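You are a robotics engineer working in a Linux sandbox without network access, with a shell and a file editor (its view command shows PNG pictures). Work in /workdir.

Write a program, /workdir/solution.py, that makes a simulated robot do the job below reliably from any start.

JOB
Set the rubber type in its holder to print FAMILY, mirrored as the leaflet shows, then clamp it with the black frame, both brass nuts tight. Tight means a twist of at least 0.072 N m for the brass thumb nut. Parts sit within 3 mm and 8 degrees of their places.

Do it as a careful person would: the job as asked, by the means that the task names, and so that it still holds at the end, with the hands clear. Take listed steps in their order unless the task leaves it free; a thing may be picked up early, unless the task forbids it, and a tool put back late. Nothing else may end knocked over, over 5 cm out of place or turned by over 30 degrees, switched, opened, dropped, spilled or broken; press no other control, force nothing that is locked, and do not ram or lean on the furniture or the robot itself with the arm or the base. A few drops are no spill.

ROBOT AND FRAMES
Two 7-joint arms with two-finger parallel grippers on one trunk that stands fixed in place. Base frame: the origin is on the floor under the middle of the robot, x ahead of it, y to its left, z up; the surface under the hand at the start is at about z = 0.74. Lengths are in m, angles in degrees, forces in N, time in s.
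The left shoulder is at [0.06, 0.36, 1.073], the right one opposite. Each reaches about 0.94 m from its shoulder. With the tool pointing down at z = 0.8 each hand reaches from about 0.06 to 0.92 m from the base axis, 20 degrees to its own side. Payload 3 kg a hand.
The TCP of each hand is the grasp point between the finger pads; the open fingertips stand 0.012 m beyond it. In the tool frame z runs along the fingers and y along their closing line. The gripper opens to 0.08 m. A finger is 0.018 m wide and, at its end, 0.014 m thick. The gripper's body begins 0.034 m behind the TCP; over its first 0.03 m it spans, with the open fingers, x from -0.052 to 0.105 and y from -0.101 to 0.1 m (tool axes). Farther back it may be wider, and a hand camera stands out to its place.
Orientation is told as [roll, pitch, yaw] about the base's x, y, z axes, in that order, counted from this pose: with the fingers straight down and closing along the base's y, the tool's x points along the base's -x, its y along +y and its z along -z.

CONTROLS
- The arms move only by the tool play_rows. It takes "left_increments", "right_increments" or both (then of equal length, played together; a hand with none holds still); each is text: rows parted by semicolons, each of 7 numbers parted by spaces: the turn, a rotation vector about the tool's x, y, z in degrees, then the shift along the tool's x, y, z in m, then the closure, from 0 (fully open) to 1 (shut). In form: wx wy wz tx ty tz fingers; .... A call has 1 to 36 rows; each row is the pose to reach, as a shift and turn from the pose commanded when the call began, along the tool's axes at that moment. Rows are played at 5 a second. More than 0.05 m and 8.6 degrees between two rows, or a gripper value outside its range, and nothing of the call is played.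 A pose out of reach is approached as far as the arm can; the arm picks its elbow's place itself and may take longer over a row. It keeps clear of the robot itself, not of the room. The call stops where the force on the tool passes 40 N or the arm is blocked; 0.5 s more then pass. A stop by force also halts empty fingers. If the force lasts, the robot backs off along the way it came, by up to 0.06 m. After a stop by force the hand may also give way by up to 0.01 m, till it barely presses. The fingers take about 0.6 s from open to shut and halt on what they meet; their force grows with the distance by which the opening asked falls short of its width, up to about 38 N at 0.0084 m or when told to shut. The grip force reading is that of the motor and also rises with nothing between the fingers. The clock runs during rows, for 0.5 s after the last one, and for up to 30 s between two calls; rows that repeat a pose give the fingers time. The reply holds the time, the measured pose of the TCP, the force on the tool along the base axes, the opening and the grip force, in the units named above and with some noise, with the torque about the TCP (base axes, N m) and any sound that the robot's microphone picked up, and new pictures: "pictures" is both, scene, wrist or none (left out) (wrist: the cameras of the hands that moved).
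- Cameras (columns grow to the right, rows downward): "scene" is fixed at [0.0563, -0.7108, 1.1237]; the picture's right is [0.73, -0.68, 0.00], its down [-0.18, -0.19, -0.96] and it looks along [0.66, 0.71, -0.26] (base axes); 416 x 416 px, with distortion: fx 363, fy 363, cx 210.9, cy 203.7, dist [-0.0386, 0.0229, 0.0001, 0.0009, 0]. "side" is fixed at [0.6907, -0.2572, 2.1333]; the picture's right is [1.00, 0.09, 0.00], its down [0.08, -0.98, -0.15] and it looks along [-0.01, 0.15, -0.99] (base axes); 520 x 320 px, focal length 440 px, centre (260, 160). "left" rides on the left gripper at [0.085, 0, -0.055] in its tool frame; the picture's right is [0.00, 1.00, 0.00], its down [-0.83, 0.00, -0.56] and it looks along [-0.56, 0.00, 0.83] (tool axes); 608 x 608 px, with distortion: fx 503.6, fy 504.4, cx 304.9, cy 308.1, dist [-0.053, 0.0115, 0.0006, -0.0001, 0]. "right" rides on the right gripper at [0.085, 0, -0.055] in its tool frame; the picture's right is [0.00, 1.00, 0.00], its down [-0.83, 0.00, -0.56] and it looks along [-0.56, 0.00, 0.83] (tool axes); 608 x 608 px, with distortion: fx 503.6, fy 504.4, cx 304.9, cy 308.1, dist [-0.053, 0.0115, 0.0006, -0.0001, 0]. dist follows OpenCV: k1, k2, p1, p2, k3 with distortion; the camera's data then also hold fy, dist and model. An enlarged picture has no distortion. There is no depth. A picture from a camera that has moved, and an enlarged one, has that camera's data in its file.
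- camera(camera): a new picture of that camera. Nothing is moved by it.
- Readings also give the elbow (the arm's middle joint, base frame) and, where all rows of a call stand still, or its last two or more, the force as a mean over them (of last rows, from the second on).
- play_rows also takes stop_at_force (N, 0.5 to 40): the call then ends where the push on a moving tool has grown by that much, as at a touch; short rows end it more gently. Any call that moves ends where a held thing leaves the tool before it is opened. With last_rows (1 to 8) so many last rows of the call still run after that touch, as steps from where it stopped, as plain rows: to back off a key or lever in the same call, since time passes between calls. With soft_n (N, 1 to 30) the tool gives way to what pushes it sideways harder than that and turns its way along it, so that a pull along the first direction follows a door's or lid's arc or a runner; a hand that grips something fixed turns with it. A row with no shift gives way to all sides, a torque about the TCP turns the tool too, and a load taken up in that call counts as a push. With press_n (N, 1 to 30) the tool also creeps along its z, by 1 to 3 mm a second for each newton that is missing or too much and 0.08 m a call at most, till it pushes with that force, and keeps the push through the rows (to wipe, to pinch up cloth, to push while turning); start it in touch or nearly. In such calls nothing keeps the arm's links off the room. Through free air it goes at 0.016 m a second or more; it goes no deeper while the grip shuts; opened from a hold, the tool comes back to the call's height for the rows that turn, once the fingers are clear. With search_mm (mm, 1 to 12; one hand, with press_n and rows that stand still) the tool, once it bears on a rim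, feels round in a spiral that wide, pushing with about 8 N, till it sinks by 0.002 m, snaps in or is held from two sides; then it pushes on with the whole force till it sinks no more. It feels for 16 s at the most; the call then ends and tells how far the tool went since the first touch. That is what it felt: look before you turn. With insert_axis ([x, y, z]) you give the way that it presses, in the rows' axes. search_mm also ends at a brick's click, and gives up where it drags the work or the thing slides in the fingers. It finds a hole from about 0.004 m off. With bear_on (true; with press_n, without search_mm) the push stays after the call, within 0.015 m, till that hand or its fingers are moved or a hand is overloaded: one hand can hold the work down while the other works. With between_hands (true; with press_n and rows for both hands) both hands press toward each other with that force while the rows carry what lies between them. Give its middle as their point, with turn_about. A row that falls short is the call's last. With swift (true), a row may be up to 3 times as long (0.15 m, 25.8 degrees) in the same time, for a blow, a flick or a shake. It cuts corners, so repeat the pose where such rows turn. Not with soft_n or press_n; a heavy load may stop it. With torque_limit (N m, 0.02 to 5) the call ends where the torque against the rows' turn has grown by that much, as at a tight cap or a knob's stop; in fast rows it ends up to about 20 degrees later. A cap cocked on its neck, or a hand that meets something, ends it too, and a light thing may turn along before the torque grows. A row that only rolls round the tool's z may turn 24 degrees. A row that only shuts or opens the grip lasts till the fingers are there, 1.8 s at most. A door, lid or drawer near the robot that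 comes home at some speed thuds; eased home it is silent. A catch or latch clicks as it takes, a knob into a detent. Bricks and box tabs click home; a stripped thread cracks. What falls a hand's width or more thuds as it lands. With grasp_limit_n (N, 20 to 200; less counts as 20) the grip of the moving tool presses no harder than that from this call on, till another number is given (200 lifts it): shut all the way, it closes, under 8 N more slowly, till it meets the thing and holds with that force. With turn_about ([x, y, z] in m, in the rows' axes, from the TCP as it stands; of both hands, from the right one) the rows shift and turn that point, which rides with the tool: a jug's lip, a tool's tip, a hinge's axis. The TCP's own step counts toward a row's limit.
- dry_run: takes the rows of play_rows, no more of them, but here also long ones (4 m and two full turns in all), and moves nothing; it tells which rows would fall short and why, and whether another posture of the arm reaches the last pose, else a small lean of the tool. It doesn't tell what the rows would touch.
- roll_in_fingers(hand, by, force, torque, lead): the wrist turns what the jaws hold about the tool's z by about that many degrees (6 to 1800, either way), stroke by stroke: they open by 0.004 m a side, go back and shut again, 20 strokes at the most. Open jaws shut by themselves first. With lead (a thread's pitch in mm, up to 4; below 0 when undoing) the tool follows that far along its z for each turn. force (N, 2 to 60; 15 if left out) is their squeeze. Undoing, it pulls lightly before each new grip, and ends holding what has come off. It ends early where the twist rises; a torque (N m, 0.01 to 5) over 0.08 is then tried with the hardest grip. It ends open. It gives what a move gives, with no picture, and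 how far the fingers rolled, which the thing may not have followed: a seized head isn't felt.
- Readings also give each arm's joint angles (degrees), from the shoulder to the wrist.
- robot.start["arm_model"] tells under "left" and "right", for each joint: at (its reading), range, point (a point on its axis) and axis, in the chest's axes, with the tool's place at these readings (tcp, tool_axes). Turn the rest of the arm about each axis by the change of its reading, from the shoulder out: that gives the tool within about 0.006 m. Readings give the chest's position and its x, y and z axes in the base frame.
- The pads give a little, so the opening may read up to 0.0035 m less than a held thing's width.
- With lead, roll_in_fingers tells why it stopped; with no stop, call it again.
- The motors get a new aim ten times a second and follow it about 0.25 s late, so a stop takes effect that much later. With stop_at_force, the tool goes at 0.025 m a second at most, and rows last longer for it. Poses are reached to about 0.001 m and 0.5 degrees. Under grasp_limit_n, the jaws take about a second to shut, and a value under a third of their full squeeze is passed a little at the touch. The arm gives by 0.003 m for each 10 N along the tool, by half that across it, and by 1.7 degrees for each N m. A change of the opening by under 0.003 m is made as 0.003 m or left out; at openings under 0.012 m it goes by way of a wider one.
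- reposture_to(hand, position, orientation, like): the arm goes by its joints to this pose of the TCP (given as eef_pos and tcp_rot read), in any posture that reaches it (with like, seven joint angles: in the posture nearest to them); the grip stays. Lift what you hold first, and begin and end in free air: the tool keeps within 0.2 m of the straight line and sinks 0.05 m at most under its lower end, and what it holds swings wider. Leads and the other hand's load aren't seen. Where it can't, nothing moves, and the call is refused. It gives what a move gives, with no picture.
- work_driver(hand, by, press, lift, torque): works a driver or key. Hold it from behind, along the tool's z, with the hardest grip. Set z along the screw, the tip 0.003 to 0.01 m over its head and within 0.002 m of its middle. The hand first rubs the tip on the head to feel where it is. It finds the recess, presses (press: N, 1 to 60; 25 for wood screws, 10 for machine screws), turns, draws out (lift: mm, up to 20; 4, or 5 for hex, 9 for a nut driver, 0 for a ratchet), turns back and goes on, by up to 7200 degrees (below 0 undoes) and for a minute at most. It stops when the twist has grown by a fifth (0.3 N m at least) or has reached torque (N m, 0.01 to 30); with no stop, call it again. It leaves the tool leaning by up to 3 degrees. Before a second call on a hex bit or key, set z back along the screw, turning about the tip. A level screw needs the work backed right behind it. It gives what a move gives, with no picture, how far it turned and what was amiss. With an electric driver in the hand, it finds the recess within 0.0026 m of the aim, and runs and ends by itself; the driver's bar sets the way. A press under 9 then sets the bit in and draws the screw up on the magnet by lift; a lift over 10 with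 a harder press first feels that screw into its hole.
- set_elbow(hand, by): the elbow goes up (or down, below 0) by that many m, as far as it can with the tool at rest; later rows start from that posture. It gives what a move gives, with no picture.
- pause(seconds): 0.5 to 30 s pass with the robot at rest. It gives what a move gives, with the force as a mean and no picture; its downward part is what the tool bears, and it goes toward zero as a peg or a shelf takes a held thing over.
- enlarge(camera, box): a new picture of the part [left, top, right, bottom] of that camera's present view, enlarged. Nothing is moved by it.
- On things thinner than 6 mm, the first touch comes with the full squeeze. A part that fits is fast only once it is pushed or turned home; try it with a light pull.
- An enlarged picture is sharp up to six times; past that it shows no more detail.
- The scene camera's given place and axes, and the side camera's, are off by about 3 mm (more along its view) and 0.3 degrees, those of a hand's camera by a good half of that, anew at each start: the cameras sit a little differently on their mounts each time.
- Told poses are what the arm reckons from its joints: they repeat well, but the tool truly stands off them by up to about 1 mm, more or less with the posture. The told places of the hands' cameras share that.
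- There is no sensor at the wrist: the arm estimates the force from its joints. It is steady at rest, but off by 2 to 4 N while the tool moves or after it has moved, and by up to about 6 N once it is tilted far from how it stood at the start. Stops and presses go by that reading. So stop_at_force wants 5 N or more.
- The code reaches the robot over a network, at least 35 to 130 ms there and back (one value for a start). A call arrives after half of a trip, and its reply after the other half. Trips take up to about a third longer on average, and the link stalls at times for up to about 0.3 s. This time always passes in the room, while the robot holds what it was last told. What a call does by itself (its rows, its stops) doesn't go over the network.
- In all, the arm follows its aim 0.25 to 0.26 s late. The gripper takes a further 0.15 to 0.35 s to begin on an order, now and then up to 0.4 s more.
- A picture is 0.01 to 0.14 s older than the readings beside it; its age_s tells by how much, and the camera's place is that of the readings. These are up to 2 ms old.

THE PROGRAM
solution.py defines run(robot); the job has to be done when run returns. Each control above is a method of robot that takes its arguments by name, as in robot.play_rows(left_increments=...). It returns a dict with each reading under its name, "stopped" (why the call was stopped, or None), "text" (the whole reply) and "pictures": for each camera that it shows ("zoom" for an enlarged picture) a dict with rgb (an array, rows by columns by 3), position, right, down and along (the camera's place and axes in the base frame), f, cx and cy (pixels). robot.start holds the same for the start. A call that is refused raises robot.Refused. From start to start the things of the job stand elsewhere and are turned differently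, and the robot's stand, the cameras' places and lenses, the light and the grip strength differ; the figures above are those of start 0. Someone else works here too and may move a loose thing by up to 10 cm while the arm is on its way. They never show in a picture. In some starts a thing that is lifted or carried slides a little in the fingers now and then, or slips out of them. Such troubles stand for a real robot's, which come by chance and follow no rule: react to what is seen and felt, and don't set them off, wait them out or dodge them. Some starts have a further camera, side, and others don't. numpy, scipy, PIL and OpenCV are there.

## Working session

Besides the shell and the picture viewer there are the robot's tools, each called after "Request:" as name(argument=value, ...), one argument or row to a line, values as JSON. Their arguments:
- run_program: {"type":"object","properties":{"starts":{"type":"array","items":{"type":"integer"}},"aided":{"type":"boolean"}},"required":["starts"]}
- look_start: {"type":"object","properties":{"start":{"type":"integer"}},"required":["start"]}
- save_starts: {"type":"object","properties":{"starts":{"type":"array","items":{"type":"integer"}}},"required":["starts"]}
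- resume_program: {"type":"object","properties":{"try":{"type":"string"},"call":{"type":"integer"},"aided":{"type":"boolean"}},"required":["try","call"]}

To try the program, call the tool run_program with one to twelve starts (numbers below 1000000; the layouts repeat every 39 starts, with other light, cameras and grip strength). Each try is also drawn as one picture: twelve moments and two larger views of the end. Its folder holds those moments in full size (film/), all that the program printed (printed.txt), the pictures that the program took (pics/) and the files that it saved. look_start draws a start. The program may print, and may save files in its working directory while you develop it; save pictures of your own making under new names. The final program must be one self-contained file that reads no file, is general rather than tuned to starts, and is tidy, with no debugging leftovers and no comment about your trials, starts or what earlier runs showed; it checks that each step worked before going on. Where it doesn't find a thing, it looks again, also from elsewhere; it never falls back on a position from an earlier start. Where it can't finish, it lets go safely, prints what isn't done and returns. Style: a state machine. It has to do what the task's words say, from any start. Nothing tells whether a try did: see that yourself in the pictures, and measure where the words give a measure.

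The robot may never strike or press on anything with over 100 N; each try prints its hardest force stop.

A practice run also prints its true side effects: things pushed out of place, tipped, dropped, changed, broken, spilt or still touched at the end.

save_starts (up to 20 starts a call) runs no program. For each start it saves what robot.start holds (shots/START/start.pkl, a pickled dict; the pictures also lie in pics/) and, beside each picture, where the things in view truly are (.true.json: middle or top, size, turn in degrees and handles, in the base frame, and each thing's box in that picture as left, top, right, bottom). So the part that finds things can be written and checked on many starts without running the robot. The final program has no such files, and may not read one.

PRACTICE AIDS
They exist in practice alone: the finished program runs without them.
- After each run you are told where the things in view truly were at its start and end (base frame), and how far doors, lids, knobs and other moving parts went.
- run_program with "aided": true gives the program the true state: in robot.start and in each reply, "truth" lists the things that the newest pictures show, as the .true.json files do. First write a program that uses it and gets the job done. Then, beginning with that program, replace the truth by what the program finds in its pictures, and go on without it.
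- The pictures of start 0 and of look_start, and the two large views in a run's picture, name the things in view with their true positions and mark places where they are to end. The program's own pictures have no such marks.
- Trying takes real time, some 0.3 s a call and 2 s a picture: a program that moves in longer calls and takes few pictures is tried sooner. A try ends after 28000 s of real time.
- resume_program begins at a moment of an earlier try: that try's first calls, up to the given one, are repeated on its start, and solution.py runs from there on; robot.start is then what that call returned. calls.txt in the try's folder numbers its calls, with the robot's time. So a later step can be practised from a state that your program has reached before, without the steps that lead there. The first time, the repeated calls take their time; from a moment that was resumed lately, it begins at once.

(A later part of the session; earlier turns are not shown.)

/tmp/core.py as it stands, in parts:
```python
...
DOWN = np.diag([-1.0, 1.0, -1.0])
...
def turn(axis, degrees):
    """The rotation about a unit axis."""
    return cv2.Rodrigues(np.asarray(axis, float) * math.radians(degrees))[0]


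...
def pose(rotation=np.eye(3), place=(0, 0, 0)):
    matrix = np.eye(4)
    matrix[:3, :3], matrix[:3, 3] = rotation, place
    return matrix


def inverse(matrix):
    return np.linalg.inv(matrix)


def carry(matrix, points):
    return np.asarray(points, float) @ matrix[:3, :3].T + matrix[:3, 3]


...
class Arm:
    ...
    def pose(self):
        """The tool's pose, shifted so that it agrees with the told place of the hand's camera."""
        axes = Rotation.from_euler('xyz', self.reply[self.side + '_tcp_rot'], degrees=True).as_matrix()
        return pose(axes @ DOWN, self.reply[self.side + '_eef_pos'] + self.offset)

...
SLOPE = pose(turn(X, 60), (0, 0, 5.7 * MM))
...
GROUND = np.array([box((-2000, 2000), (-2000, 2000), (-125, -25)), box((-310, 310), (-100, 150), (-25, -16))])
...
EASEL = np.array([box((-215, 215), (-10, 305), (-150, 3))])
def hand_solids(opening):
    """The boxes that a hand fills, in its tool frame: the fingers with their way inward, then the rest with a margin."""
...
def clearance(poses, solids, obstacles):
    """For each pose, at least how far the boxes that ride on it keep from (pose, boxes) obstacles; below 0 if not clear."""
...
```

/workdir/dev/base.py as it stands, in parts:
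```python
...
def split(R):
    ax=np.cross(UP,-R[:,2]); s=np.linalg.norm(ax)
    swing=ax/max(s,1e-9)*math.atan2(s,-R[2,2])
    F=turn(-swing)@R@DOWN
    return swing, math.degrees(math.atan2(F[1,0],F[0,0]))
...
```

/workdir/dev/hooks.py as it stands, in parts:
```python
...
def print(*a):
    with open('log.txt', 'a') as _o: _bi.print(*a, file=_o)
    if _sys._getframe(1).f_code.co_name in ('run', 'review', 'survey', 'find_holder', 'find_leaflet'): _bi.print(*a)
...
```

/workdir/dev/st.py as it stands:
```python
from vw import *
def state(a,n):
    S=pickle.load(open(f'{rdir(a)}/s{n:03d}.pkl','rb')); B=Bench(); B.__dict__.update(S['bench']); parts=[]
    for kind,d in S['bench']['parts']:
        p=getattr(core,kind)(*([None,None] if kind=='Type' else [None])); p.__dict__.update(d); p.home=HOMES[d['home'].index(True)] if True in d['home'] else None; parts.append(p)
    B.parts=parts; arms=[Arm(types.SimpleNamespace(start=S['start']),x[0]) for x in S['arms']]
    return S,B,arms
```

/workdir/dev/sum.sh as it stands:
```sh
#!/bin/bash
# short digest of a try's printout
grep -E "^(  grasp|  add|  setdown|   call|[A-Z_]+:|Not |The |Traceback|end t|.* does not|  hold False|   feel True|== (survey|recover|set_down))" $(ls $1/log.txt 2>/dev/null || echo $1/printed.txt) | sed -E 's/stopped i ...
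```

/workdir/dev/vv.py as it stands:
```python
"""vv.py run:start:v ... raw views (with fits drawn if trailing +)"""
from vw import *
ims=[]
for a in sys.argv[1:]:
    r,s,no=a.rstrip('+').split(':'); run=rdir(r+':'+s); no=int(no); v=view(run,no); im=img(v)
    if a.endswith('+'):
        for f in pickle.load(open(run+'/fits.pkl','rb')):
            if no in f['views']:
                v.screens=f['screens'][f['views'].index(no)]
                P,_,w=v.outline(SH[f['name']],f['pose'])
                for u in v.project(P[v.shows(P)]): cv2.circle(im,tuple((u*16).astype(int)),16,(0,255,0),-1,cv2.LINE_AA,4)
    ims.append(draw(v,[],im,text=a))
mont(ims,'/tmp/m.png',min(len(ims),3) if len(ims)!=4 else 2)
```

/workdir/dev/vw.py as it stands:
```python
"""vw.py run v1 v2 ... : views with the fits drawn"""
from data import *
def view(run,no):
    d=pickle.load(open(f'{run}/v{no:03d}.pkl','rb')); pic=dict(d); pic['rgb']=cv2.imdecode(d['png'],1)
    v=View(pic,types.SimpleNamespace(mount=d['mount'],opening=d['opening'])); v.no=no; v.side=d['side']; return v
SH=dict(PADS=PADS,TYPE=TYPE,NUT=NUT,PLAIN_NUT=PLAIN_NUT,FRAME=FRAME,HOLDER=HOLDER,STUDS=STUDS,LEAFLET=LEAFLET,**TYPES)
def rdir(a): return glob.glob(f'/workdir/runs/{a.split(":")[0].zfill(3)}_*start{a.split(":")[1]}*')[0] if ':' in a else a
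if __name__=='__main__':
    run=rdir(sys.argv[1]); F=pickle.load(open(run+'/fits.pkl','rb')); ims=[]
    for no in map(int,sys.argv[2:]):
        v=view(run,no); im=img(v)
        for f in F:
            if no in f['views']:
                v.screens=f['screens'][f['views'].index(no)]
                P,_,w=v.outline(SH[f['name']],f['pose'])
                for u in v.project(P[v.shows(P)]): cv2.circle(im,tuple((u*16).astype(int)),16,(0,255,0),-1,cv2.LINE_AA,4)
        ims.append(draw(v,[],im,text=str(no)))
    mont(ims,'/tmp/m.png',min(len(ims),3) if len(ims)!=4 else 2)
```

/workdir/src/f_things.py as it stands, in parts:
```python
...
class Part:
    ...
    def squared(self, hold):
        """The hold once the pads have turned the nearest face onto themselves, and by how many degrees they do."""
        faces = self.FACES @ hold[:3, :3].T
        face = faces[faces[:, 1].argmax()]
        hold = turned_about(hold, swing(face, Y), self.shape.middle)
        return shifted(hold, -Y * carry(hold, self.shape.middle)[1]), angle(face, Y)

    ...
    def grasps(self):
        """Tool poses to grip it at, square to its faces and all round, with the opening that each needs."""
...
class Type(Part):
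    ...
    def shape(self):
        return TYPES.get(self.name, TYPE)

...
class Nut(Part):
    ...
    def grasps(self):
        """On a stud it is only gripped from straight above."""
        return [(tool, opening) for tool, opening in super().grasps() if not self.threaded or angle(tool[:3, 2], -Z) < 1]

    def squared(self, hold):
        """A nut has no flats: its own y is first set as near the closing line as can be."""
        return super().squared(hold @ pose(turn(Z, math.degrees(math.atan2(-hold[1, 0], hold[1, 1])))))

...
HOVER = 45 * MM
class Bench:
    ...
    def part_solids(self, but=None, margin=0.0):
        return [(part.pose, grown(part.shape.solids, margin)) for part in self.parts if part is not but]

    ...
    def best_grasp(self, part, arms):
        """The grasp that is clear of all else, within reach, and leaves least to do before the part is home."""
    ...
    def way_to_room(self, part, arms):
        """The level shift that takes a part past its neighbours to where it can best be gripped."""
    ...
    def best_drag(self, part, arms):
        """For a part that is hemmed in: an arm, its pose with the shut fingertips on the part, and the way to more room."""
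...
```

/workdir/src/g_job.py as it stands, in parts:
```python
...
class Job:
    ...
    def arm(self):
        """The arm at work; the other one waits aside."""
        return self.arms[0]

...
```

```bash
cd /workdir; cut -c1-170 runs/029_start111/log.txt | head -120; for s in 87 109; do echo "##### $s"; dev/sum.sh runs/029_start$s 150 | grep -v -E 'reposture|setdown'; done
```

```text
== unwind t0 call0 cpu1
   call reposture_to  -> None  [0.5785,-0.6406,0.9295] open 0.08 F [0.4, 0.7, 0.1] T [0.08, 0.1, 0.03]
   call reposture_to  -> None  [0.5808,0.6399,0.9289] open 0.08 F [0.4, -0.9, 0.2] T [0.31, 0.12, -0.03]
== find_holder t2 call2 cpu1
   fit calibrated PADS v[1] q0.99 d[-1.8,0.8,0.9] r[0.,0.,0.]
   best find_holder v[1] q0.79 at [0.6618,0.0304,0.7655]
   fit find_holder STAMP v[2, 3] q0.76 d[1.2,-0.3,-1.3] r[0.,0.,-0.1]
== find_leaflet t17 call8 cpu3
   best find_leaflet v[4] q0.72 at [0.8961,0.0316,0.7895]
== survey t19 call10 cpu6
   DRIFT [-0.6,0.,0.2]
   DRIFT [-0.5,-0.3,0.3]
   fit calibrated PADS v[8] q0.99 d[2.3,-2.1,-1.3] r[0.,0.,0.]
   best find_frame v[5, 6, 7, 8, 9] q0.95 at [0.7683,0.0307,0.7512]
   fit find_frame FRAME v[10, 11] q0.95 d[0.8,0.2,-0.4] r[0.,0.2,0.1]
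  add frame [0.7691,0.0309,0.7524] tilt0 yaw90
   fit identify Y v[12, 13] q0.84 d[0.1,0.,-0.2] r[0.,0.3,0.]
  add Y [0.834,-0.0016,0.7552] tilt0 yaw-110
   fit identify A v[14, 15] q0.93 d[0.3,0.,-0.3] r[0.1,0.6,0.4]
  add A [0.5904,-0.0429,0.7642] tilt0 yaw-14
   fit identify M v[16, 17] q0.93 d[-0.1,0.1,0.2] r[-0.1,0.1,0.2]
  add M [0.7732,0.3279,0.7642] tilt0 yaw-140
  add nut [0.7722,0.1888,0.7506] tilt0 yaw57
   fit identify L v[20, 21] q0.92 d[-0.1,0.,0.1] r[0.,0.,-0.1]
  add L [0.8338,0.3386,0.7572] tilt15 yaw-49
  add nut [0.7247,-0.222,0.7541] tilt0 yaw61
   fit identify I v[24, 25] q0.91 d[0.,0.,0.] r[0.,0.1,0.]
  add I [0.7632,-0.1651,0.7642] tilt0 yaw0
   posture left [0.8,0.0577,0.8606] y-35 p-12 r-0 [6.,58.,24.,68.,-22.,47.,-4.] ik [22.,55.,0.,69.,4.,45.,-16.] elbow [0.3622, 0.2939, 1.1789]
   DRIFT [0.6,0.1,0.]
   fit identify TYPE v[26, 27] q0.91 d[0.,0.,0.] r[0.,0.,0.]
  add None [0.8516,0.0424,0.7506] tilt90 yaw71
== choose t137 call59 cpu52
== reach t137 call59 cpu52
  grasp None [0.8516,0.0424,0.7506] tilt90 yaw71 -> None
== drag t137 call59 cpu52
  grasp drag None
   posture left [0.8109,0.0707,0.8571] y-35 p-12 r-0 [6.,59.,24.,65.,-22.,48.,-6.] ik [20.,56.,0.,66.,4.,46.,-17.] elbow [0.3649, 0.2973, 1.1701]
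   fit identify TYPE v[28, 29] q0.90 d[0.,0.,0.] r[0.,0.,0.]
  add None [0.8513,0.0425,0.7506] tilt90 yaw-148
== choose t152 call63 cpu62
== reach t152 call63 cpu62
  grasp None [0.8513,0.0425,0.7506] tilt90 yaw-148 -> None
== drag t152 call63 cpu62
  grasp drag None
   fit identify TYPE v[30, 31] q0.90 d[0.,0.,0.] r[0.,0.,0.]
  add None [0.8513,0.0424,0.7506] tilt90 yaw121
== choose t166 call67 cpu72
== reach t166 call67 cpu72
  grasp None [0.8513,0.0424,0.7506] tilt90 yaw121 -> None
== drag t166 call67 cpu72
  grasp drag None
   fit identify TYPE v[32, 33] q0.89 d[0.,0.,0.] r[0.,0.,0.]
  add None [0.8515,0.0422,0.7506] tilt90 yaw60
== choose t180 call71 cpu82
== reach t180 call71 cpu82
  grasp None [0.8515,0.0422,0.7506] tilt90 yaw60 -> None
== drag t180 call71 cpu82
  grasp drag None
   posture left [0.8106,0.0705,0.8576] y-35 p-12 r-0 [6.,59.,23.,65.,-22.,48.,-5.] ik [20.,57.,0.,66.,4.,46.,-17.] elbow [0.365, 0.2949, 1.17]
   fit identify TYPE v[34, 35] q0.89 d[0.,0.,0.] r[0.,0.,0.]
  add None [0.8515,0.0422,0.7506] tilt90 yaw97
== choose t194 call75 cpu92
== reach t194 call75 cpu92
  grasp None [0.8515,0.0422,0.7506] tilt90 yaw97 -> None
== drag t194 call75 cpu92
  grasp drag None
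   posture left [0.8114,0.0712,0.8559] y-35 p-12 r-0 [6.,59.,23.,65.,-22.,48.,-5.] ik [20.,57.,0.,65.,4.,46.,-17.] elbow [0.3659, 0.2951, 1.168]
   fit identify TYPE v[36, 37] q0.91 d[0.,0.,0.] r[0.,0.,0.]
  add None [0.8513,0.0421,0.7506] tilt90 yaw46
== choose t207 call79 cpu102
== reach t207 call79 cpu102
  grasp None [0.8513,0.0421,0.7506] tilt90 yaw46 -> None
== drag t207 call79 cpu102
  grasp drag None
   fit identify TYPE v[38, 39] q0.90 d[0.,0.,0.] r[0.,0.,0.]
  add None [0.8512,0.0422,0.7506] tilt90 yaw170
== choose t222 call83 cpu114
== reach t222 call83 cpu114
  grasp None [0.8512,0.0422,0.7506] tilt90 yaw170 -> None
== drag t222 call83 cpu115
  grasp drag None
   fit identify TYPE v[40, 41] q0.90 d[0.,0.,0.] r[0.,0.,0.]
  add None [0.8513,0.0421,0.7506] tilt90 yaw-94
== choose t239 call87 cpu128
== reach t239 call87 cpu128
  grasp None [0.8513,0.0421,0.7506] tilt90 yaw-94 -> None
== drag t239 call87 cpu128
  grasp drag None
   posture left [0.8104,0.0705,0.857] y-35 p-12 r-0 [6.,59.,23.,66.,-21.,48.,-6.] ik [20.,56.,0.,66.,4.,46.,-17.] elbow [0.3649, 0.2961, 1.171]
   fit identify TYPE v[42, 43] q0.90 d[0.,0.,0.] r[0.,0.,0.]
  add None [0.8515,0.0423,0.7506] tilt90 yaw146
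== choose t254 call91 cpu138
== reach t254 call91 cpu138
  grasp None [0.8515,0.0423,0.7506] tilt90 yaw146 -> None
== drag t254 call91 cpu139
  grasp drag None
   posture left [0.811,0.0712,0.857] y-35 p-12 r-0 [6.,59.,23.,65.,-21.,48.,-6.] ik [20.,56.,0.,66.,4.,46.,-17.] elbow [0.3651, 0.2959, 1.1701]
   fit identify TYPE v[44, 45] q0.90 d[0.,0.,0.] r[0.,0.,0.]
  add None [0.8514,0.0424,0.7506] tilt90 yaw61
== choose t269 call95 cpu150
== reach t269 call95 cpu150
  grasp None [0.8514,0.0424,0.7506] tilt90 yaw61 -> None
== drag t269 call95 cpu150
  grasp drag None
   fit identify TYPE v[46, 47] q0.90 d[0.,0.,0.] r[0.,0.,0.]
  add None [0.8513,0.0423,0.7506] tilt90 yaw121
== choose t284 call99 cpu161
== reach t284 call99 cpu161
  grasp None [0.8513,0.0423,0.7506] tilt90 yaw121 -> None
== drag t284 call99 cpu161
  grasp drag None
   fit identify TYPE v[48, 49] q0.90 d[0.,0.,0.] r[0.,0.,0.]
  add None [0.8514,0.0422,0.7506] tilt90 yaw124
== choose t300 call103 cpu172
== reach t300 call103 cpu172
  grasp None [0.8514,0.0422,0.7506] tilt90 yaw124 -> None
== drag t300 call103 cpu173
  grasp drag None
   DRIFT [0.5,0.4,0.6]
##### 87
== survey t22 call10 cpu5
  add frame [0.756,-0.073,0.7526] tilt0 yaw89
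  add A [0.7507,-0.2511,0.7643] tilt0 yaw141
  add Y [0.6961,-0.182,0.7643] tilt0 yaw7
  add nut [0.7543,0.1604,0.7543] tilt0 yaw98
  add M [0.6212,0.2216,0.7643] tilt0 yaw-10
  add L [0.5721,0.2438,0.7643] tilt0 yaw65
  add nut [0.7802,-0.3462,0.7453] tilt0 yaw-31
  add F [0.7785,0.1163,0.7605] tilt19 yaw54
  add I [0.6509,-0.236,0.7643] tilt0 yaw9
  grasp F [0.7785,0.1163,0.7605] tilt19 yaw54 -> left c7.3 [0.781,0.1163,0.7679] y-30 p-18 r0 w38
== set_down t179 call69 cpu53
  add F [0.4465,-0.0116,0.7553] tilt0 yaw-15
  grasp F [0.4465,-0.0116,0.7553] tilt0 yaw-15 -> left c0.0 [0.4465,-0.0116,0.7605] y-15 p0 r0 w36
  grasp A [0.7507,-0.2511,0.7643] tilt0 yaw141 -> right c0.3 [0.7507,-0.2511,0.7695] y-39 p0 r0 w36
  grasp M [0.6212,0.2216,0.7643] tilt0 yaw-10 -> right c0.1 [0.6212,0.2216,0.7711] y170 p12 r0 w36
  grasp I [0.6509,-0.236,0.7643] tilt0 yaw9 -> right c0.0 [0.6509,-0.236,0.7695] y-171 p0 r0 w36
  grasp L [0.5721,0.2438,0.7643] tilt0 yaw65 -> left c0.3 [0.5721,0.2438,0.7695] y65 p0 r0 w36
   call play_rows  -> the held thing left the tool  [0.5718,0.2438,0.8096] open 0.0 F [0.4, 1.2, 0.0]
LIFT: the held thing left the tool
== recover t330 call150 cpu63
== survey t333 call152 cpu63
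  add L [0.572,0.2439,0.7643] tilt0 yaw65
  grasp L [0.572,0.2439,0.7643] tilt0 yaw65 -> left c0.0 [0.572,0.2439,0.7695] y65 p0 r0 w36
  grasp Y [0.6961,-0.182,0.7643] tilt0 yaw7 -> right c0.3 [0.6961,-0.182,0.7695] y-173 p0 r0 w36
  grasp frame [0.756,-0.073,0.7526] tilt0 yaw89 -> right c5.0 [0.7549,-0.1746,0.7621] y-1 p-0 r0 w60
== set_down t423 call201 cpu73
  grasp frame [0.4463,-0.0099,0.7436] tilt0 yaw90 -> right c0.0 [0.4461,-0.0499,0.7531] y90 p-0 r-0 w60
   feel True err[0.5,-0.1,1.3] F[-0.3, 1.3, 1.4]
  grasp nut [0.7543,0.1604,0.7543] tilt0 yaw98 -> left c0.3 [0.7543,0.1604,0.7623] y30 p0 r0 w31
== survey t468 call227 cpu75
  add nut [0.7356,0.254,0.7543] tilt0 yaw-54
  grasp nut [0.7802,-0.3462,0.7453] tilt0 yaw-31 -> right c0.3 [0.7802,-0.3462,0.7533] y-1 p0 r0 w31
   feel True err[0.3,0.,2.3] F[-0.3, -1.1, 2.0]
   call roll_in_fingers  -> None 1040.0 [0.6159,-0.1321,0.7895] open 0.032 F [0.1, -1.3, 1.2]
   call roll_in_fingers  -> None 900.0 [0.6158,-0.1321,0.7889] open 0.032 F [1.5, -0.4, 0.6]
   call roll_in_fingers  -> TIGHT 223.0 [0.6157,-0.1323,0.7883] open 0.032 F [0.2, -2.6, 2.2]
  grasp nut [0.7356,0.254,0.7543] tilt0 yaw-54 -> left c0.3 [0.7356,0.254,0.7623] y-99 p0 r0 w31
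   feel True err[-0.1,0.4,2.6] F[1.9, -0.3, 1.2]
   call roll_in_fingers  -> None 1120.0 [0.6142,0.0915,0.7864] open 0.032 F [0.1, 1.1, 1.2]
   call roll_in_fingers  -> the grip shut on nothing 720.0 [0.613,0.1002,0.7867] open 0.034 F [1.7, -0.5, 1.6]
  add nut [0.6146,0.0896,0.7791] tilt0 yaw2
  grasp nut [0.6146,0.0896,0.7791] tilt0 yaw2 -> left c2.0 [0.6146,0.0896,0.7871] y-40 p0 r0 w31
   call roll_in_fingers  -> None -870.0 [0.6145,0.0913,0.7899] open 0.034 F [1.6, -0.3, -0.9]
   call roll_in_fingers  -> None -890.0 [0.6147,0.0909,0.7924] open 0.032 F [1.6, 0.5, 0.6]
   call roll_in_fingers  -> it has come off its thread and is still held -180.0 [0.6146,0.0927,0.7976] open 0.0201 F [0.8, -0.4, -0.2]
   call play_rows  -> the held thing left the tool  [0.6143,0.0928,0.842] open 0.0099 F [-0.6, -0.3, -0.8]
LIFT: the held thing left the tool
== recover t996 call282 cpu84
== survey t997 call283 cpu84
  add nut [0.6145,0.0908,0.7827] tilt0 yaw34
  grasp nut [0.6145,0.0908,0.7827] tilt0 yaw34 -> left c0.2 [0.6145,0.0908,0.7907] y-40 p0 r0 w31
   call roll_in_fingers  -> it has come off its thread and is still held -510.0 [0.6144,0.0902,0.7964] open 0.0211 F [0.6, 1.4, 0.0]
   feel True err[0.5,-0.1,2.1] F[0.1, 0.9, 0.7]
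   call roll_in_fingers  -> None 1120.0 [0.6139,0.0922,0.7881] open 0.032 F [-0.8, 1.6, -1.1]
   call roll_in_fingers  -> None 900.0 [0.6138,0.0924,0.7856] open 0.032 F [-0.2, 0.8, 0.1]
   call roll_in_fingers  -> TIGHT 166.0 [0.6142,0.092,0.7856] open 0.032 F [-1.0, 0.8, -1.6]
  grasp nut [0.6157,-0.1321,0.7785] tilt0 yaw30 -> left c7.5 [0.6157,-0.1321,0.7865] y-50 p0 r0 w31
   call roll_in_fingers  -> TIGHT 12.0 [0.6144,-0.1331,0.7873] open 0.033 F [0.3, 1.0, 0.6]
The type is set and clamped.
end t 1290.9 views 86 troubles 2
##### 109
== survey t19 call10 cpu5
  add frame [0.8226,-0.1202,0.7535] tilt0 yaw90
  add M [0.7132,0.1488,0.7652] tilt0 yaw-127
  add None [0.8912,-0.3339,0.7516] tilt90 yaw24
  add Y [0.7772,-0.3177,0.7652] tilt0 yaw82
  add A [0.7863,-0.3678,0.7652] tilt0 yaw90
  add F [0.7573,0.0705,0.7652] tilt0 yaw-57
  add nut [0.8864,-0.1237,0.7462] tilt0 yaw-5
  add nut [0.8645,-0.3929,0.7552] tilt0 yaw-32
  add L [0.6455,0.1367,0.7652] tilt0 yaw179
  grasp F [0.7573,0.0705,0.7652] tilt0 yaw-57 -> right c5.1 [0.7573,0.0705,0.7717] y33 p-9 r0 w31
== set_down t163 call66 cpu52
  add F [0.5477,-0.0597,0.7562] tilt0 yaw-75
  grasp F [0.5477,-0.0597,0.7562] tilt0 yaw-75 -> right c0.0 [0.5477,-0.0597,0.7614] y105 p0 r0 w36
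  grasp A [0.7863,-0.3678,0.7652] tilt0 yaw90 -> right c0.0 [0.7863,-0.3678,0.7704] y-90 p0 r0 w36
  grasp M [0.7132,0.1488,0.7652] tilt0 yaw-127 -> right c0.5 [0.7132,0.1488,0.772] y-130 p12 r0 w37
  grasp None [0.8912,-0.3339,0.7516] tilt90 yaw24 -> right c17.9 [0.8941,-0.3312,0.7566] y20 p-18 r0 w48
== set_down t284 call128 cpu59
  add None [0.5479,-0.0589,0.7516] tilt90 yaw28
  grasp None [0.5479,-0.0589,0.7516] tilt90 yaw28 -> left c6.9 [0.5497,-0.0525,0.7576] y-105 p-27 r0 w36
  grasp I [0.5438,-0.0572,0.7514] tilt90 yaw-129 -> left c6.6 [0.5455,-0.0508,0.7574] y-105 p-27 r0 w36
== set_down t332 call149 cpu65
  add I [0.5478,-0.0679,0.7562] tilt0 yaw90
  grasp I [0.5478,-0.0679,0.7562] tilt0 yaw90 -> left c0.0 [0.5478,-0.0679,0.7627] y-90 p-9 r0 w36
== set_down t369 call167 cpu69
  add I [0.5484,-0.0594,0.7562] tilt0 yaw95
  grasp I [0.5484,-0.0594,0.7562] tilt0 yaw95 -> right c0.0 [0.5484,-0.0594,0.7614] y95 p0 r0 w36
  grasp L [0.6455,0.1367,0.7652] tilt0 yaw179 -> right c0.0 [0.6455,0.1367,0.7704] y-1 p0 r0 w36
  grasp Y [0.7772,-0.3177,0.7652] tilt0 yaw82 -> right c0.1 [0.7772,-0.3177,0.7704] y-98 p0 r0 w36
  grasp frame [0.8226,-0.1202,0.7535] tilt0 yaw90 -> right c0.7 [0.8224,-0.1602,0.763] y90 p0 r0 w60
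  grasp nut [0.8864,-0.1237,0.7462] tilt0 yaw-5 -> right c9.4 [0.8832,-0.1243,0.7575] y-170 p24 r0 w31
== set_down t532 call255 cpu83
  add nut [0.5498,-0.0601,0.7462] tilt0 yaw-23
  grasp nut [0.8645,-0.3929,0.7552] tilt0 yaw-32 -> right c6.0 [0.8633,-0.3925,0.7651] y-17 p-9 r0 w31
== set_down t568 call271 cpu86
  add nut [0.5481,-0.1299,0.7462] tilt0 yaw8
  grasp nut [0.5498,-0.0601,0.7462] tilt0 yaw-23 -> right c0.0 [0.5498,-0.0601,0.7542] y52 p0 r0 w31
   feel True err[0.3,0.1,2.2] F[-0.4, -3.1, 1.1]
   call roll_in_fingers  -> None 1010.0 [0.7166,-0.2334,0.7884] open 0.0319 F [-0.6, -1.9, 0.1]
   call roll_in_fingers  -> None 900.0 [0.7174,-0.2334,0.7864] open 0.0319 F [-1.1, -2.1, 1.8]
   call roll_in_fingers  -> TIGHT 281.0 [0.7163,-0.2339,0.7867] open 0.0319 F [-0.7, -1.8, 1.0]
  grasp nut [0.5481,-0.1299,0.7462] tilt0 yaw8 -> right c0.0 [0.5481,-0.1299,0.7542] y-172 p0 r0 w31
   feel True err[0.1,0.2,2.2] F[-0.1, -0.9, -2.7]
   call roll_in_fingers  -> the grip shut on nothing 470.0 [0.7236,-0.0054,0.7977] open 0.0106 F [-1.5, -1.8, -0.5]
  add nut [0.7269,-0.0132,0.7835] tilt90 yaw99
  grasp nut [0.7269,-0.0132,0.7835] tilt90 yaw99 -> right c22.4 [0.7269,-0.0132,0.7915] y130 p0 r0 w29
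== set_down t854 call322 cpu94
  add nut [0.5484,-0.0591,0.7516] tilt90 yaw151
  grasp nut [0.5484,-0.0591,0.7516] tilt90 yaw151 -> right c6.3 [0.5487,-0.0564,0.7602] y-119 p-18 r8 w31
== set_down t896 call340 cpu96
  add nut [0.546,-0.0605,0.7462] tilt0 yaw-1
  grasp nut [0.546,-0.0605,0.7462] tilt0 yaw-1 -> right c0.0 [0.546,-0.0605,0.7542] y-166 p0 r0 w31
   call roll_in_fingers  -> None 1010.0 [0.717,-0.0082,0.7894] open 0.0319 F [0.8, -1.3, 0.7]
   call roll_in_fingers  -> None 900.0 [0.7166,-0.0086,0.7869] open 0.0319 F [0.5, -2.0, 0.9]
   call roll_in_fingers  -> TIGHT 249.0 [0.7165,-0.0082,0.7864] open 0.0319 F [-0.5, -1.5, -0.1]
  grasp nut [0.7151,-0.2319,0.7798] tilt0 yaw-0 -> right c7.5 [0.7151,-0.2319,0.7878] y180 p0 r0 w31
   call roll_in_fingers  -> TIGHT 23.0 [0.7172,-0.2327,0.7883] open 0.034 F [-0.3, -0.7, 1.3]
The type is set and clamped.
end t 1146.8 views 101 troubles 0
```

```bash
cd /workdir/dev; python vv.py 29:111:26+ 29:111:27+ 29:111:5 29:111:12+; cd ..; grep -n -B12 -A12 "shut on nothing" runs/029_start87/log.txt runs/029_start109/log.txt -h | cut -c1-200
```

```text
290-== bring t681 call260 cpu80
291-   fit measure_hold NUT v[72] q0.95 d[-0.1,0.1,0.3] r[0.6,1.1,0.]
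292-  hold True nut [0.,0.,13.1] up [-0.02,0.001,-1.] open 0.0197
293-   best measure_holder v[72] q0.83 at [0.6151,-0.0221,0.7646]
294-   fit measure_holder STUDS v[72] q0.95 d[0.2,0.,0.] r[0.,0.,0.]
295-== seat t684 call262 cpu81
296-   feel False err[0.,0.4,0.3] rot[-0.14,0.26,0.21] F[1.2, 1.5, -0.7]
297-   feel False err[0.5,0.4,-0.4] rot[-0.19,0.17,0.21] F[1.3, 0.6, -0.6]
298-   feel False err[-0.3,0.,-0.1] rot[-0.14,0.26,0.21] F[0.4, -0.4, -0.3]
299-   feel True err[-0.1,0.4,2.6] rot[-0.14,0.26,0.21] F[1.9, -0.3, 1.2]
300-== screw t690 call266 cpu81
301-   call roll_in_fingers  -> None 1120.0 [0.6142,0.0915,0.7864] open 0.032 F [0.1, 1.1, 1.2] T [-0.1, -0.12, -0.09]
302:   call roll_in_fingers  -> the grip shut on nothing 720.0 [0.613,0.1002,0.7867] open 0.034 F [1.7, -0.5, 1.6] T [0.17, -0.14, -0.09]
303-  add nut [0.6146,0.0896,0.7791] tilt0 yaw2
304-== choose t828 call273 cpu83
305-== reach t828 call273 cpu83
306-  grasp nut [0.6146,0.0896,0.7791] tilt0 yaw2 -> left c2.0 [0.6146,0.0896,0.7871] y-40 p0 r0 w31
307-   fit reach NUT v[75] q0.92 d[0.4,0.4,0.] r[0.,0.,0.2]
308-   feel False err[0.1,-0.1,-0.4] rot[0.11,-0.19,-0.35] F[0.6, 0.1, 0.6]
309-   feel False err[0.4,0.4,-0.1] rot[0.11,-0.19,-0.25] F[-0.2, 0.8, 0.0]
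310-== unscrew t838 call277 cpu84
311-   call roll_in_fingers  -> None -870.0 [0.6145,0.0913,0.7899] open 0.034 F [1.6, -0.3, -0.9] T [0.18, -0.04, 0.07]
312-   call roll_in_fingers  -> None -890.0 [0.6147,0.0909,0.7924] open 0.032 F [1.6, 0.5, 0.6] T [-0.04, -0.09, -0.08]
313-   call roll_in_fingers  -> it has come off its thread and is still held -180.0 [0.6146,0.0927,0.7976] open 0.0201 F [0.8, -0.4, -0.2] T [0.02, -0.19, -0.05]
314-== lift t994 call280 cpu84
--
359-== lift t775 call302 cpu91
360-== bring t778 call304 cpu91
361-   fit measure_hold NUT v[84] q0.95 d[0.4,0.2,0.2] r[-1.,0.9,0.]
362-  hold True nut [-1.3,-0.1,13.1] up [-0.022,0.007,-1.] open 0.0211
363-   best measure_holder v[84] q0.75 at [0.7164,-0.1206,0.7658]
364-   fit measure_holder STUDS v[84] q0.53 d[-0.4,-0.2,0.] r[0.,0.,0.]
365-== seat t783 call306 cpu91
366-   feel False err[0.3,-0.4,-0.3] rot[-0.22,0.21,-0.51] F[-0.5, -0.8, 1.6]
367-   feel False err[0.3,-0.3,-0.1] rot[-0.22,0.21,-0.51] F[1.4, -2.0, -0.4]
368-   feel False err[0.9,-0.4,0.3] rot[-0.22,0.21,-0.51] F[-0.8, -2.2, 0.7]
369-   feel True err[0.1,0.2,2.2] rot[-0.05,0.31,-0.51] F[-0.1, -0.9, -2.7]
370-== screw t789 call310 cpu91
371:   call roll_in_fingers  -> the grip shut on nothing 470.0 [0.7236,-0.0054,0.7977] open 0.0106 F [-1.5, -1.8, -0.5] T [0.27, -0.15, -0.05]
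372-   DRIFT [-0.5,0.5,-0.2]
373-  add nut [0.7269,-0.0132,0.7835] tilt90 yaw99
374-== choose t839 call316 cpu93
375-== reach t839 call316 cpu93
376-  grasp nut [0.7269,-0.0132,0.7835] tilt90 yaw99 -> right c22.4 [0.7269,-0.0132,0.7915] y130 p0 r0 w29
377-   fit reach NUT v[87] q0.94 d[-0.5,0.6,0.] r[0.,0.,0.]
378-   feel False err[-0.6,0.,0.2] rot[0.07,0.06,0.07] F[0.0, -2.2, 1.1]
379-   feel False err[0.1,-0.3,0.1] rot[0.07,0.06,0.07] F[-1.1, -0.4, 1.8]
380-== lift t851 call320 cpu94
381-== bring t854 call322 cpu94
382-== set_down t854 call322 cpu94
383-  setdown [0.548,-0.0606,0.7596] y120 p-0 r0 tilt 90
```

View /tmp/m.png

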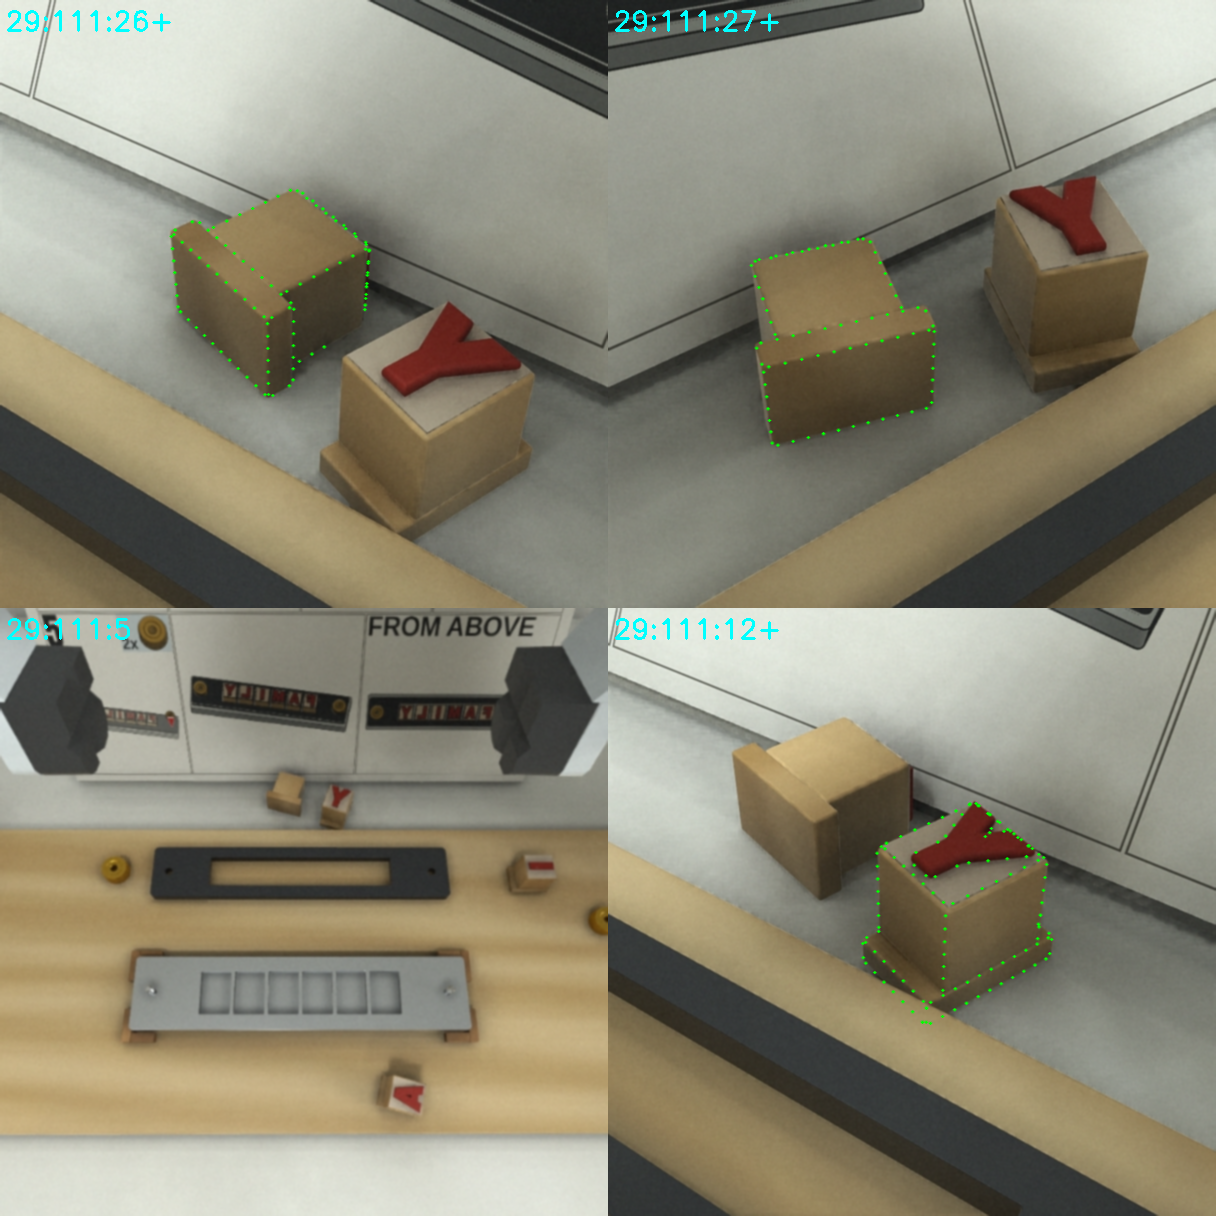

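```bash
cd /workdir/dev; cat vw.py | head -30; cat > t111.py <<'EOF'
from st import *
S,B,arms=state('29:111',59)
p=B.parts[S['part']]
print(p.centre, carry(B.leaflet,[0,0,0]), B.board[:3,3])
for o in B.parts:
    if o is not p: print(o.name, clearance(p.pose[None],p.shape.solids,[(o.pose,o.shape.solids)])[0].round(4), (lambda g: g and (g.arm.side, round(g.cost,1)))(B.best_grasp(o,arms)))
print('easel',clearance(p.pose[None],p.shape.solids,[(B.leaflet@SLOPE,EASEL)]))
allp=B.parts
for rem in (['Y'],['Y','frame']):
    B.parts=[o for o in allp if o.name not in rem]
    t=time.time(); g=B.best_grasp(p,arms); print(rem,g and (g.arm.side,g.cost,g.pose.round(3),g.opening),time.time()-t)
    t=time.time(); d=B.best_drag(p,arms); print(d and (d[0].side,d[1].round(3),d[2]),B.way_to_room(p,arms),time.time()-t)
EOF
python t111.py
```

```text
"""vw.py run v1 v2 ... : views with the fits drawn"""
from data import *
def view(run,no):
    d=pickle.load(open(f'{run}/v{no:03d}.pkl','rb')); pic=dict(d); pic['rgb']=cv2.imdecode(d['png'],1)
    v=View(pic,types.SimpleNamespace(mount=d['mount'],opening=d['opening'])); v.no=no; v.side=d['side']; return v
SH=dict(PADS=PADS,TYPE=TYPE,NUT=NUT,PLAIN_NUT=PLAIN_NUT,FRAME=FRAME,HOLDER=HOLDER,STUDS=STUDS,LEAFLET=LEAFLET,**TYPES)
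def rdir(a): return glob.glob(f'/workdir/runs/{a.split(":")[0].zfill(3)}_*start{a.split(":")[1]}*')[0] if ':' in a else a
if __name__=='__main__':
    run=rdir(sys.argv[1]); F=pickle.load(open(run+'/fits.pkl','rb')); ims=[]
    for no in map(int,sys.argv[2:]):
        v=view(run,no); im=img(v)
        for f in F:
            if no in f['views']:
                v.screens=f['screens'][f['views'].index(no)]
                P,_,w=v.outline(SH[f['name']],f['pose'])
                for u in v.project(P[v.shows(P)]): cv2.circle(im,tuple((u*16).astype(int)),16,(0,255,0),-1,cv2.LINE_AA,4)
        ims.append(draw(v,[],im,text=str(no)))
    mont(ims,'/tmp/m.png',min(len(ims),3) if len(ims)!=4 else 2)
[0.85156202 0.04244907 0.7505923 ] [0.86612585 0.03177604 0.73951883] [0.66301722 0.03008205 0.7646923 ]
frame 0.0401 ('left', np.float64(0.0))
Y 0.0198 None
A 0.2353 ('left', np.float64(0.0))
M 0.2527 ('left', np.float64(0.0))
nut 0.1285 ('left', np.float64(4.0))
L 0.2532 ('left', np.float64(0.4))
nut 0.2633 ('right', np.float64(0.3))
I 0.1899 ('right', np.float64(0.3))
easel [-0.00887044]
['Y'] None 0.4330456256866455
None [-0.01879385  0.0068404   0.        ] 16.397303342819214
['Y', 'frame'] None 0.42849230766296387
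None [-0.01879385  0.0068404   0.        ] 16.040908336639404
```

```bash
cd /workdir/dev; cat > t111.py <<'EOF'
from st import *
S,B,arms=state('29:111',59)
np.set_printoptions(suppress=True,linewidth=200)
def tp(T):
    R = T[:3, :3]; y = R[:, 1]; yaw = math.degrees(math.atan2(-y[0], y[1])); roll = math.degrees(math.asin(y[2]))
    M = (turn(Z, yaw) @ turn(X, roll)).T @ R @ DOWN
    return f'y{yaw:.0f} p{math.degrees(math.atan2(M[0, 2], M[0, 0])):.0f} r{roll:.0f}'
for p in (B.parts[S['part']], B.parts[1]):
    print(p.name,p.centre)
    out=[]
    for tool,op in p.grasps():
        hold,skew=p.squared(inverse(tool)@p.pose)
        sol=hand_solids(op); T=tool.copy()
        for k in range(8):
            if clearance(T[None],sol,[(B.board,GROUND)])[0]<1.2e-3: T[2,3]+=1e-3
        g=clearance(T[None],sol,[(B.board,GROUND)])[0]
        way=np.array([T@pose(place=-s*HOVER*Z) for s in (0,.3,.6,1)])
        e=[clearance(way,sol[i:i+1],[(B.leaflet@SLOPE,EASEL)]).min() for i in range(len(sol))]
        o=clearance(way,sol,B.part_solids(p)).min()
        ease=[a.chain.ease([T])[0] for a in arms]
        if max(ease)>0: out.append((min(min(e),g),f'{tp(T)} skew{skew:.0f} op{op*1e3:.0f} ground{g*1e3:.1f} easel{min(e)*1e3:.1f} (box{np.argmin(e)}) parts{o*1e3:.1f} ease{np.round(ease)}'))
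    out.sort(key=lambda x:-x[0])
    for _,s in out[:14]: print('  ',s)
EOF
python t111.py; python - <<'EOF'
import json,glob
for f in sorted(glob.glob('/workdir/shots/*/pics/000_scene.true.json'),key=lambda f:int(f.split('/')[3]))[:1]:
    print(open(f).read()[:1500])
EOF
```

```text
None [0.85156202 0.04244907 0.7505923 ]
   y180 p46 r0 skew17 op47 ground-0.5 easel-3.5 (box0) parts-10.3 ease[ 22. -90.]
   y-0 p-27 r0 skew17 op47 ground0.0 easel-3.6 (box3) parts-7.8 ease[ 15. -90.]
   y180 p35 r0 skew17 op47 ground1.9 easel-4.9 (box0) parts-8.9 ease[ 22. -90.]
   y-170 p46 r0 skew27 op51 ground-0.5 easel-8.2 (box0) parts-9.9 ease[ 22. -90.]
   y10 p-27 r0 skew27 op50 ground0.0 easel-8.2 (box3) parts-7.5 ease[  9. -90.]
   y-10 p-27 r0 skew7 op41 ground0.0 easel-9.0 (box0) parts-7.5 ease[ 18. -90.]
   y170 p46 r0 skew7 op41 ground-0.5 easel-9.0 (box3) parts-10.3 ease[ 21. -90.]
   y-170 p35 r0 skew27 op51 ground1.9 easel-9.5 (box0) parts-7.9 ease[ 19. -90.]
   y170 p35 r0 skew7 op41 ground1.9 easel-10.3 (box3) parts-8.9 ease[ 22. -90.]
   y163 p46 r0 skew0 op36 ground-0.5 easel-11.7 (box3) parts-9.0 ease[ 21. -90.]
   y-17 p-27 r0 skew0 op36 ground0.0 easel-11.8 (box0) parts-7.5 ease[ 19. -90.]
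   y-160 p46 r0 skew37 op52 ground-0.5 easel-11.9 (box0) parts-8.0 ease[ 18. -90.]
   y163 p35 r0 skew0 op36 ground1.9 easel-13.1 (box3) parts-8.9 ease[ 22. -90.]
   y160 p46 r0 skew3 op38 ground-0.5 easel-13.3 (box3) parts-9.2 ease[ 21. -90.]
Y [ 0.834011   -0.00161876  0.7551923 ]
   y180 p35 r0 skew20 op35 ground8.7 easel18.9 (box0) parts-0.7 ease[24. 25.]
   y170 p35 r0 skew10 op36 ground8.0 easel14.5 (box3) parts-2.8 ease[25. 22.]
   y-170 p35 r0 skew30 op39 ground7.9 easel14.0 (box0) parts-3.6 ease[21. 26.]
   y180 p24 r0 skew20 op35 ground8.7 easel4.8 (box9) parts-0.7 ease[13. 15.]
   y-0 p-27 r0 skew20 op35 ground4.6 easel18.5 (box3) parts-0.7 ease[19. 20.]
   y10 p-27 r0 skew30 op39 ground4.6 easel13.6 (box3) parts-3.6 ease[12. 23.]
   y-10 p-27 r0 skew10 op36 ground4.6 easel14.1 (box0) parts-2.0 ease[22. 14.]
   y180 p46 r0 skew20 op35 ground4.1 easel19.7 (box0) parts-0.7 ease[25. 25.]
   y-170 p46 r0 skew30 op39 ground4.1 easel14.8 (box0) parts-3.6 ease[24. 24.]
   y170 p46 r0 skew10 op36 ground4.1 easel15.3 (box3) parts-4.3 ease[24. 24.]
   y160 p46 r0 skew0 op31 ground4.1 easel11.8 (box3) parts-3.6 ease[23. 20.]
   y-170 p24 r0 skew30 op39 ground7.0 easel3.9 (box9) parts-3.6 ease[ 1. 19.]
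   y170 p24 r0 skew10 op36 ground7.2 easel3.9 (box9) parts-1.7 ease[18.  7.]
   y160 p35 r0 skew0 op31 ground3.7 easel11.0 (box3) parts-3.0 ease[25. 14.]
{"time_s": 0.0, "things": [{"name": "rubber type f", "centre": [0.784, 0.125, 0.765], "size": [0.022, 0.032, 0.031], "yaw": 15.0, "tilt": 0, "foot_top_z": [0.749, 0.78], "box": [197, 215, 208, 228]}, {"name": "rubber type a", "centre": [0.774, -0.395, 0.761], "size": [0.022, 0.032, 0.031], "yaw": 35.0, "tilt": 18, "foot_top_z": [0.74, 0.781], "box": [347, 270, 366, 289]}, {"name": "rubber type m", "centre": [0.805, 0.264, 0.756], "size": [0.022, 0.032, 0.031], "yaw": 94.0, "tilt": 0, "foot_top_z": [0.74, 0.771], "box": [176, 208, 187, 219]}, {"name": "rubber type i", "centre": [0.752, -0.287, 0.765], "size": [0.022, 0.032, 0.031], "yaw": 57.0, "tilt": 0, "foot_top_z": [0.749, 0.78], "box": [300, 257, 317, 274]}, {"name": "rubber type l", "centre": [0.623, 0.18, 0.765], "size": [0.022, 0.032, 0.031], "yaw": -87.0, "tilt": 0, "foot_top_z": [0.749, 0.78], "box": [144, 223, 157, 235]}, {"name": "rubber type y", "centre": [0.829, -0.291, 0.761], "size": [0.022, 0.032, 0.031], "yaw": 72.0, "tilt": 26, "foot_top_z": [0.74, 0.782], "box": [318, 249, 336, 266]}, {"name": "black clamp frame", "centre": [0.787, -0.05, 0.753], "size": [0.252, 0.046, 0.008], "yaw": -99.0, "tilt": 0, "foot_top_z": [0.749, 0.757], "box": [213, 225, 280, 256]}, {"name": "brass thumb nut", "centre": [0.68, 0.13, 0.754], "size": [0.022, 0.022, 0.011], "yaw": -90.0, "tilt": 0, "foot_top_z": [0.749, 0.76], "box": [172, 229, 179, 235]}, {"name": "brass thumb nut", "centre": [0.605, -0.319, 0.754], "size": [0.022,
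```

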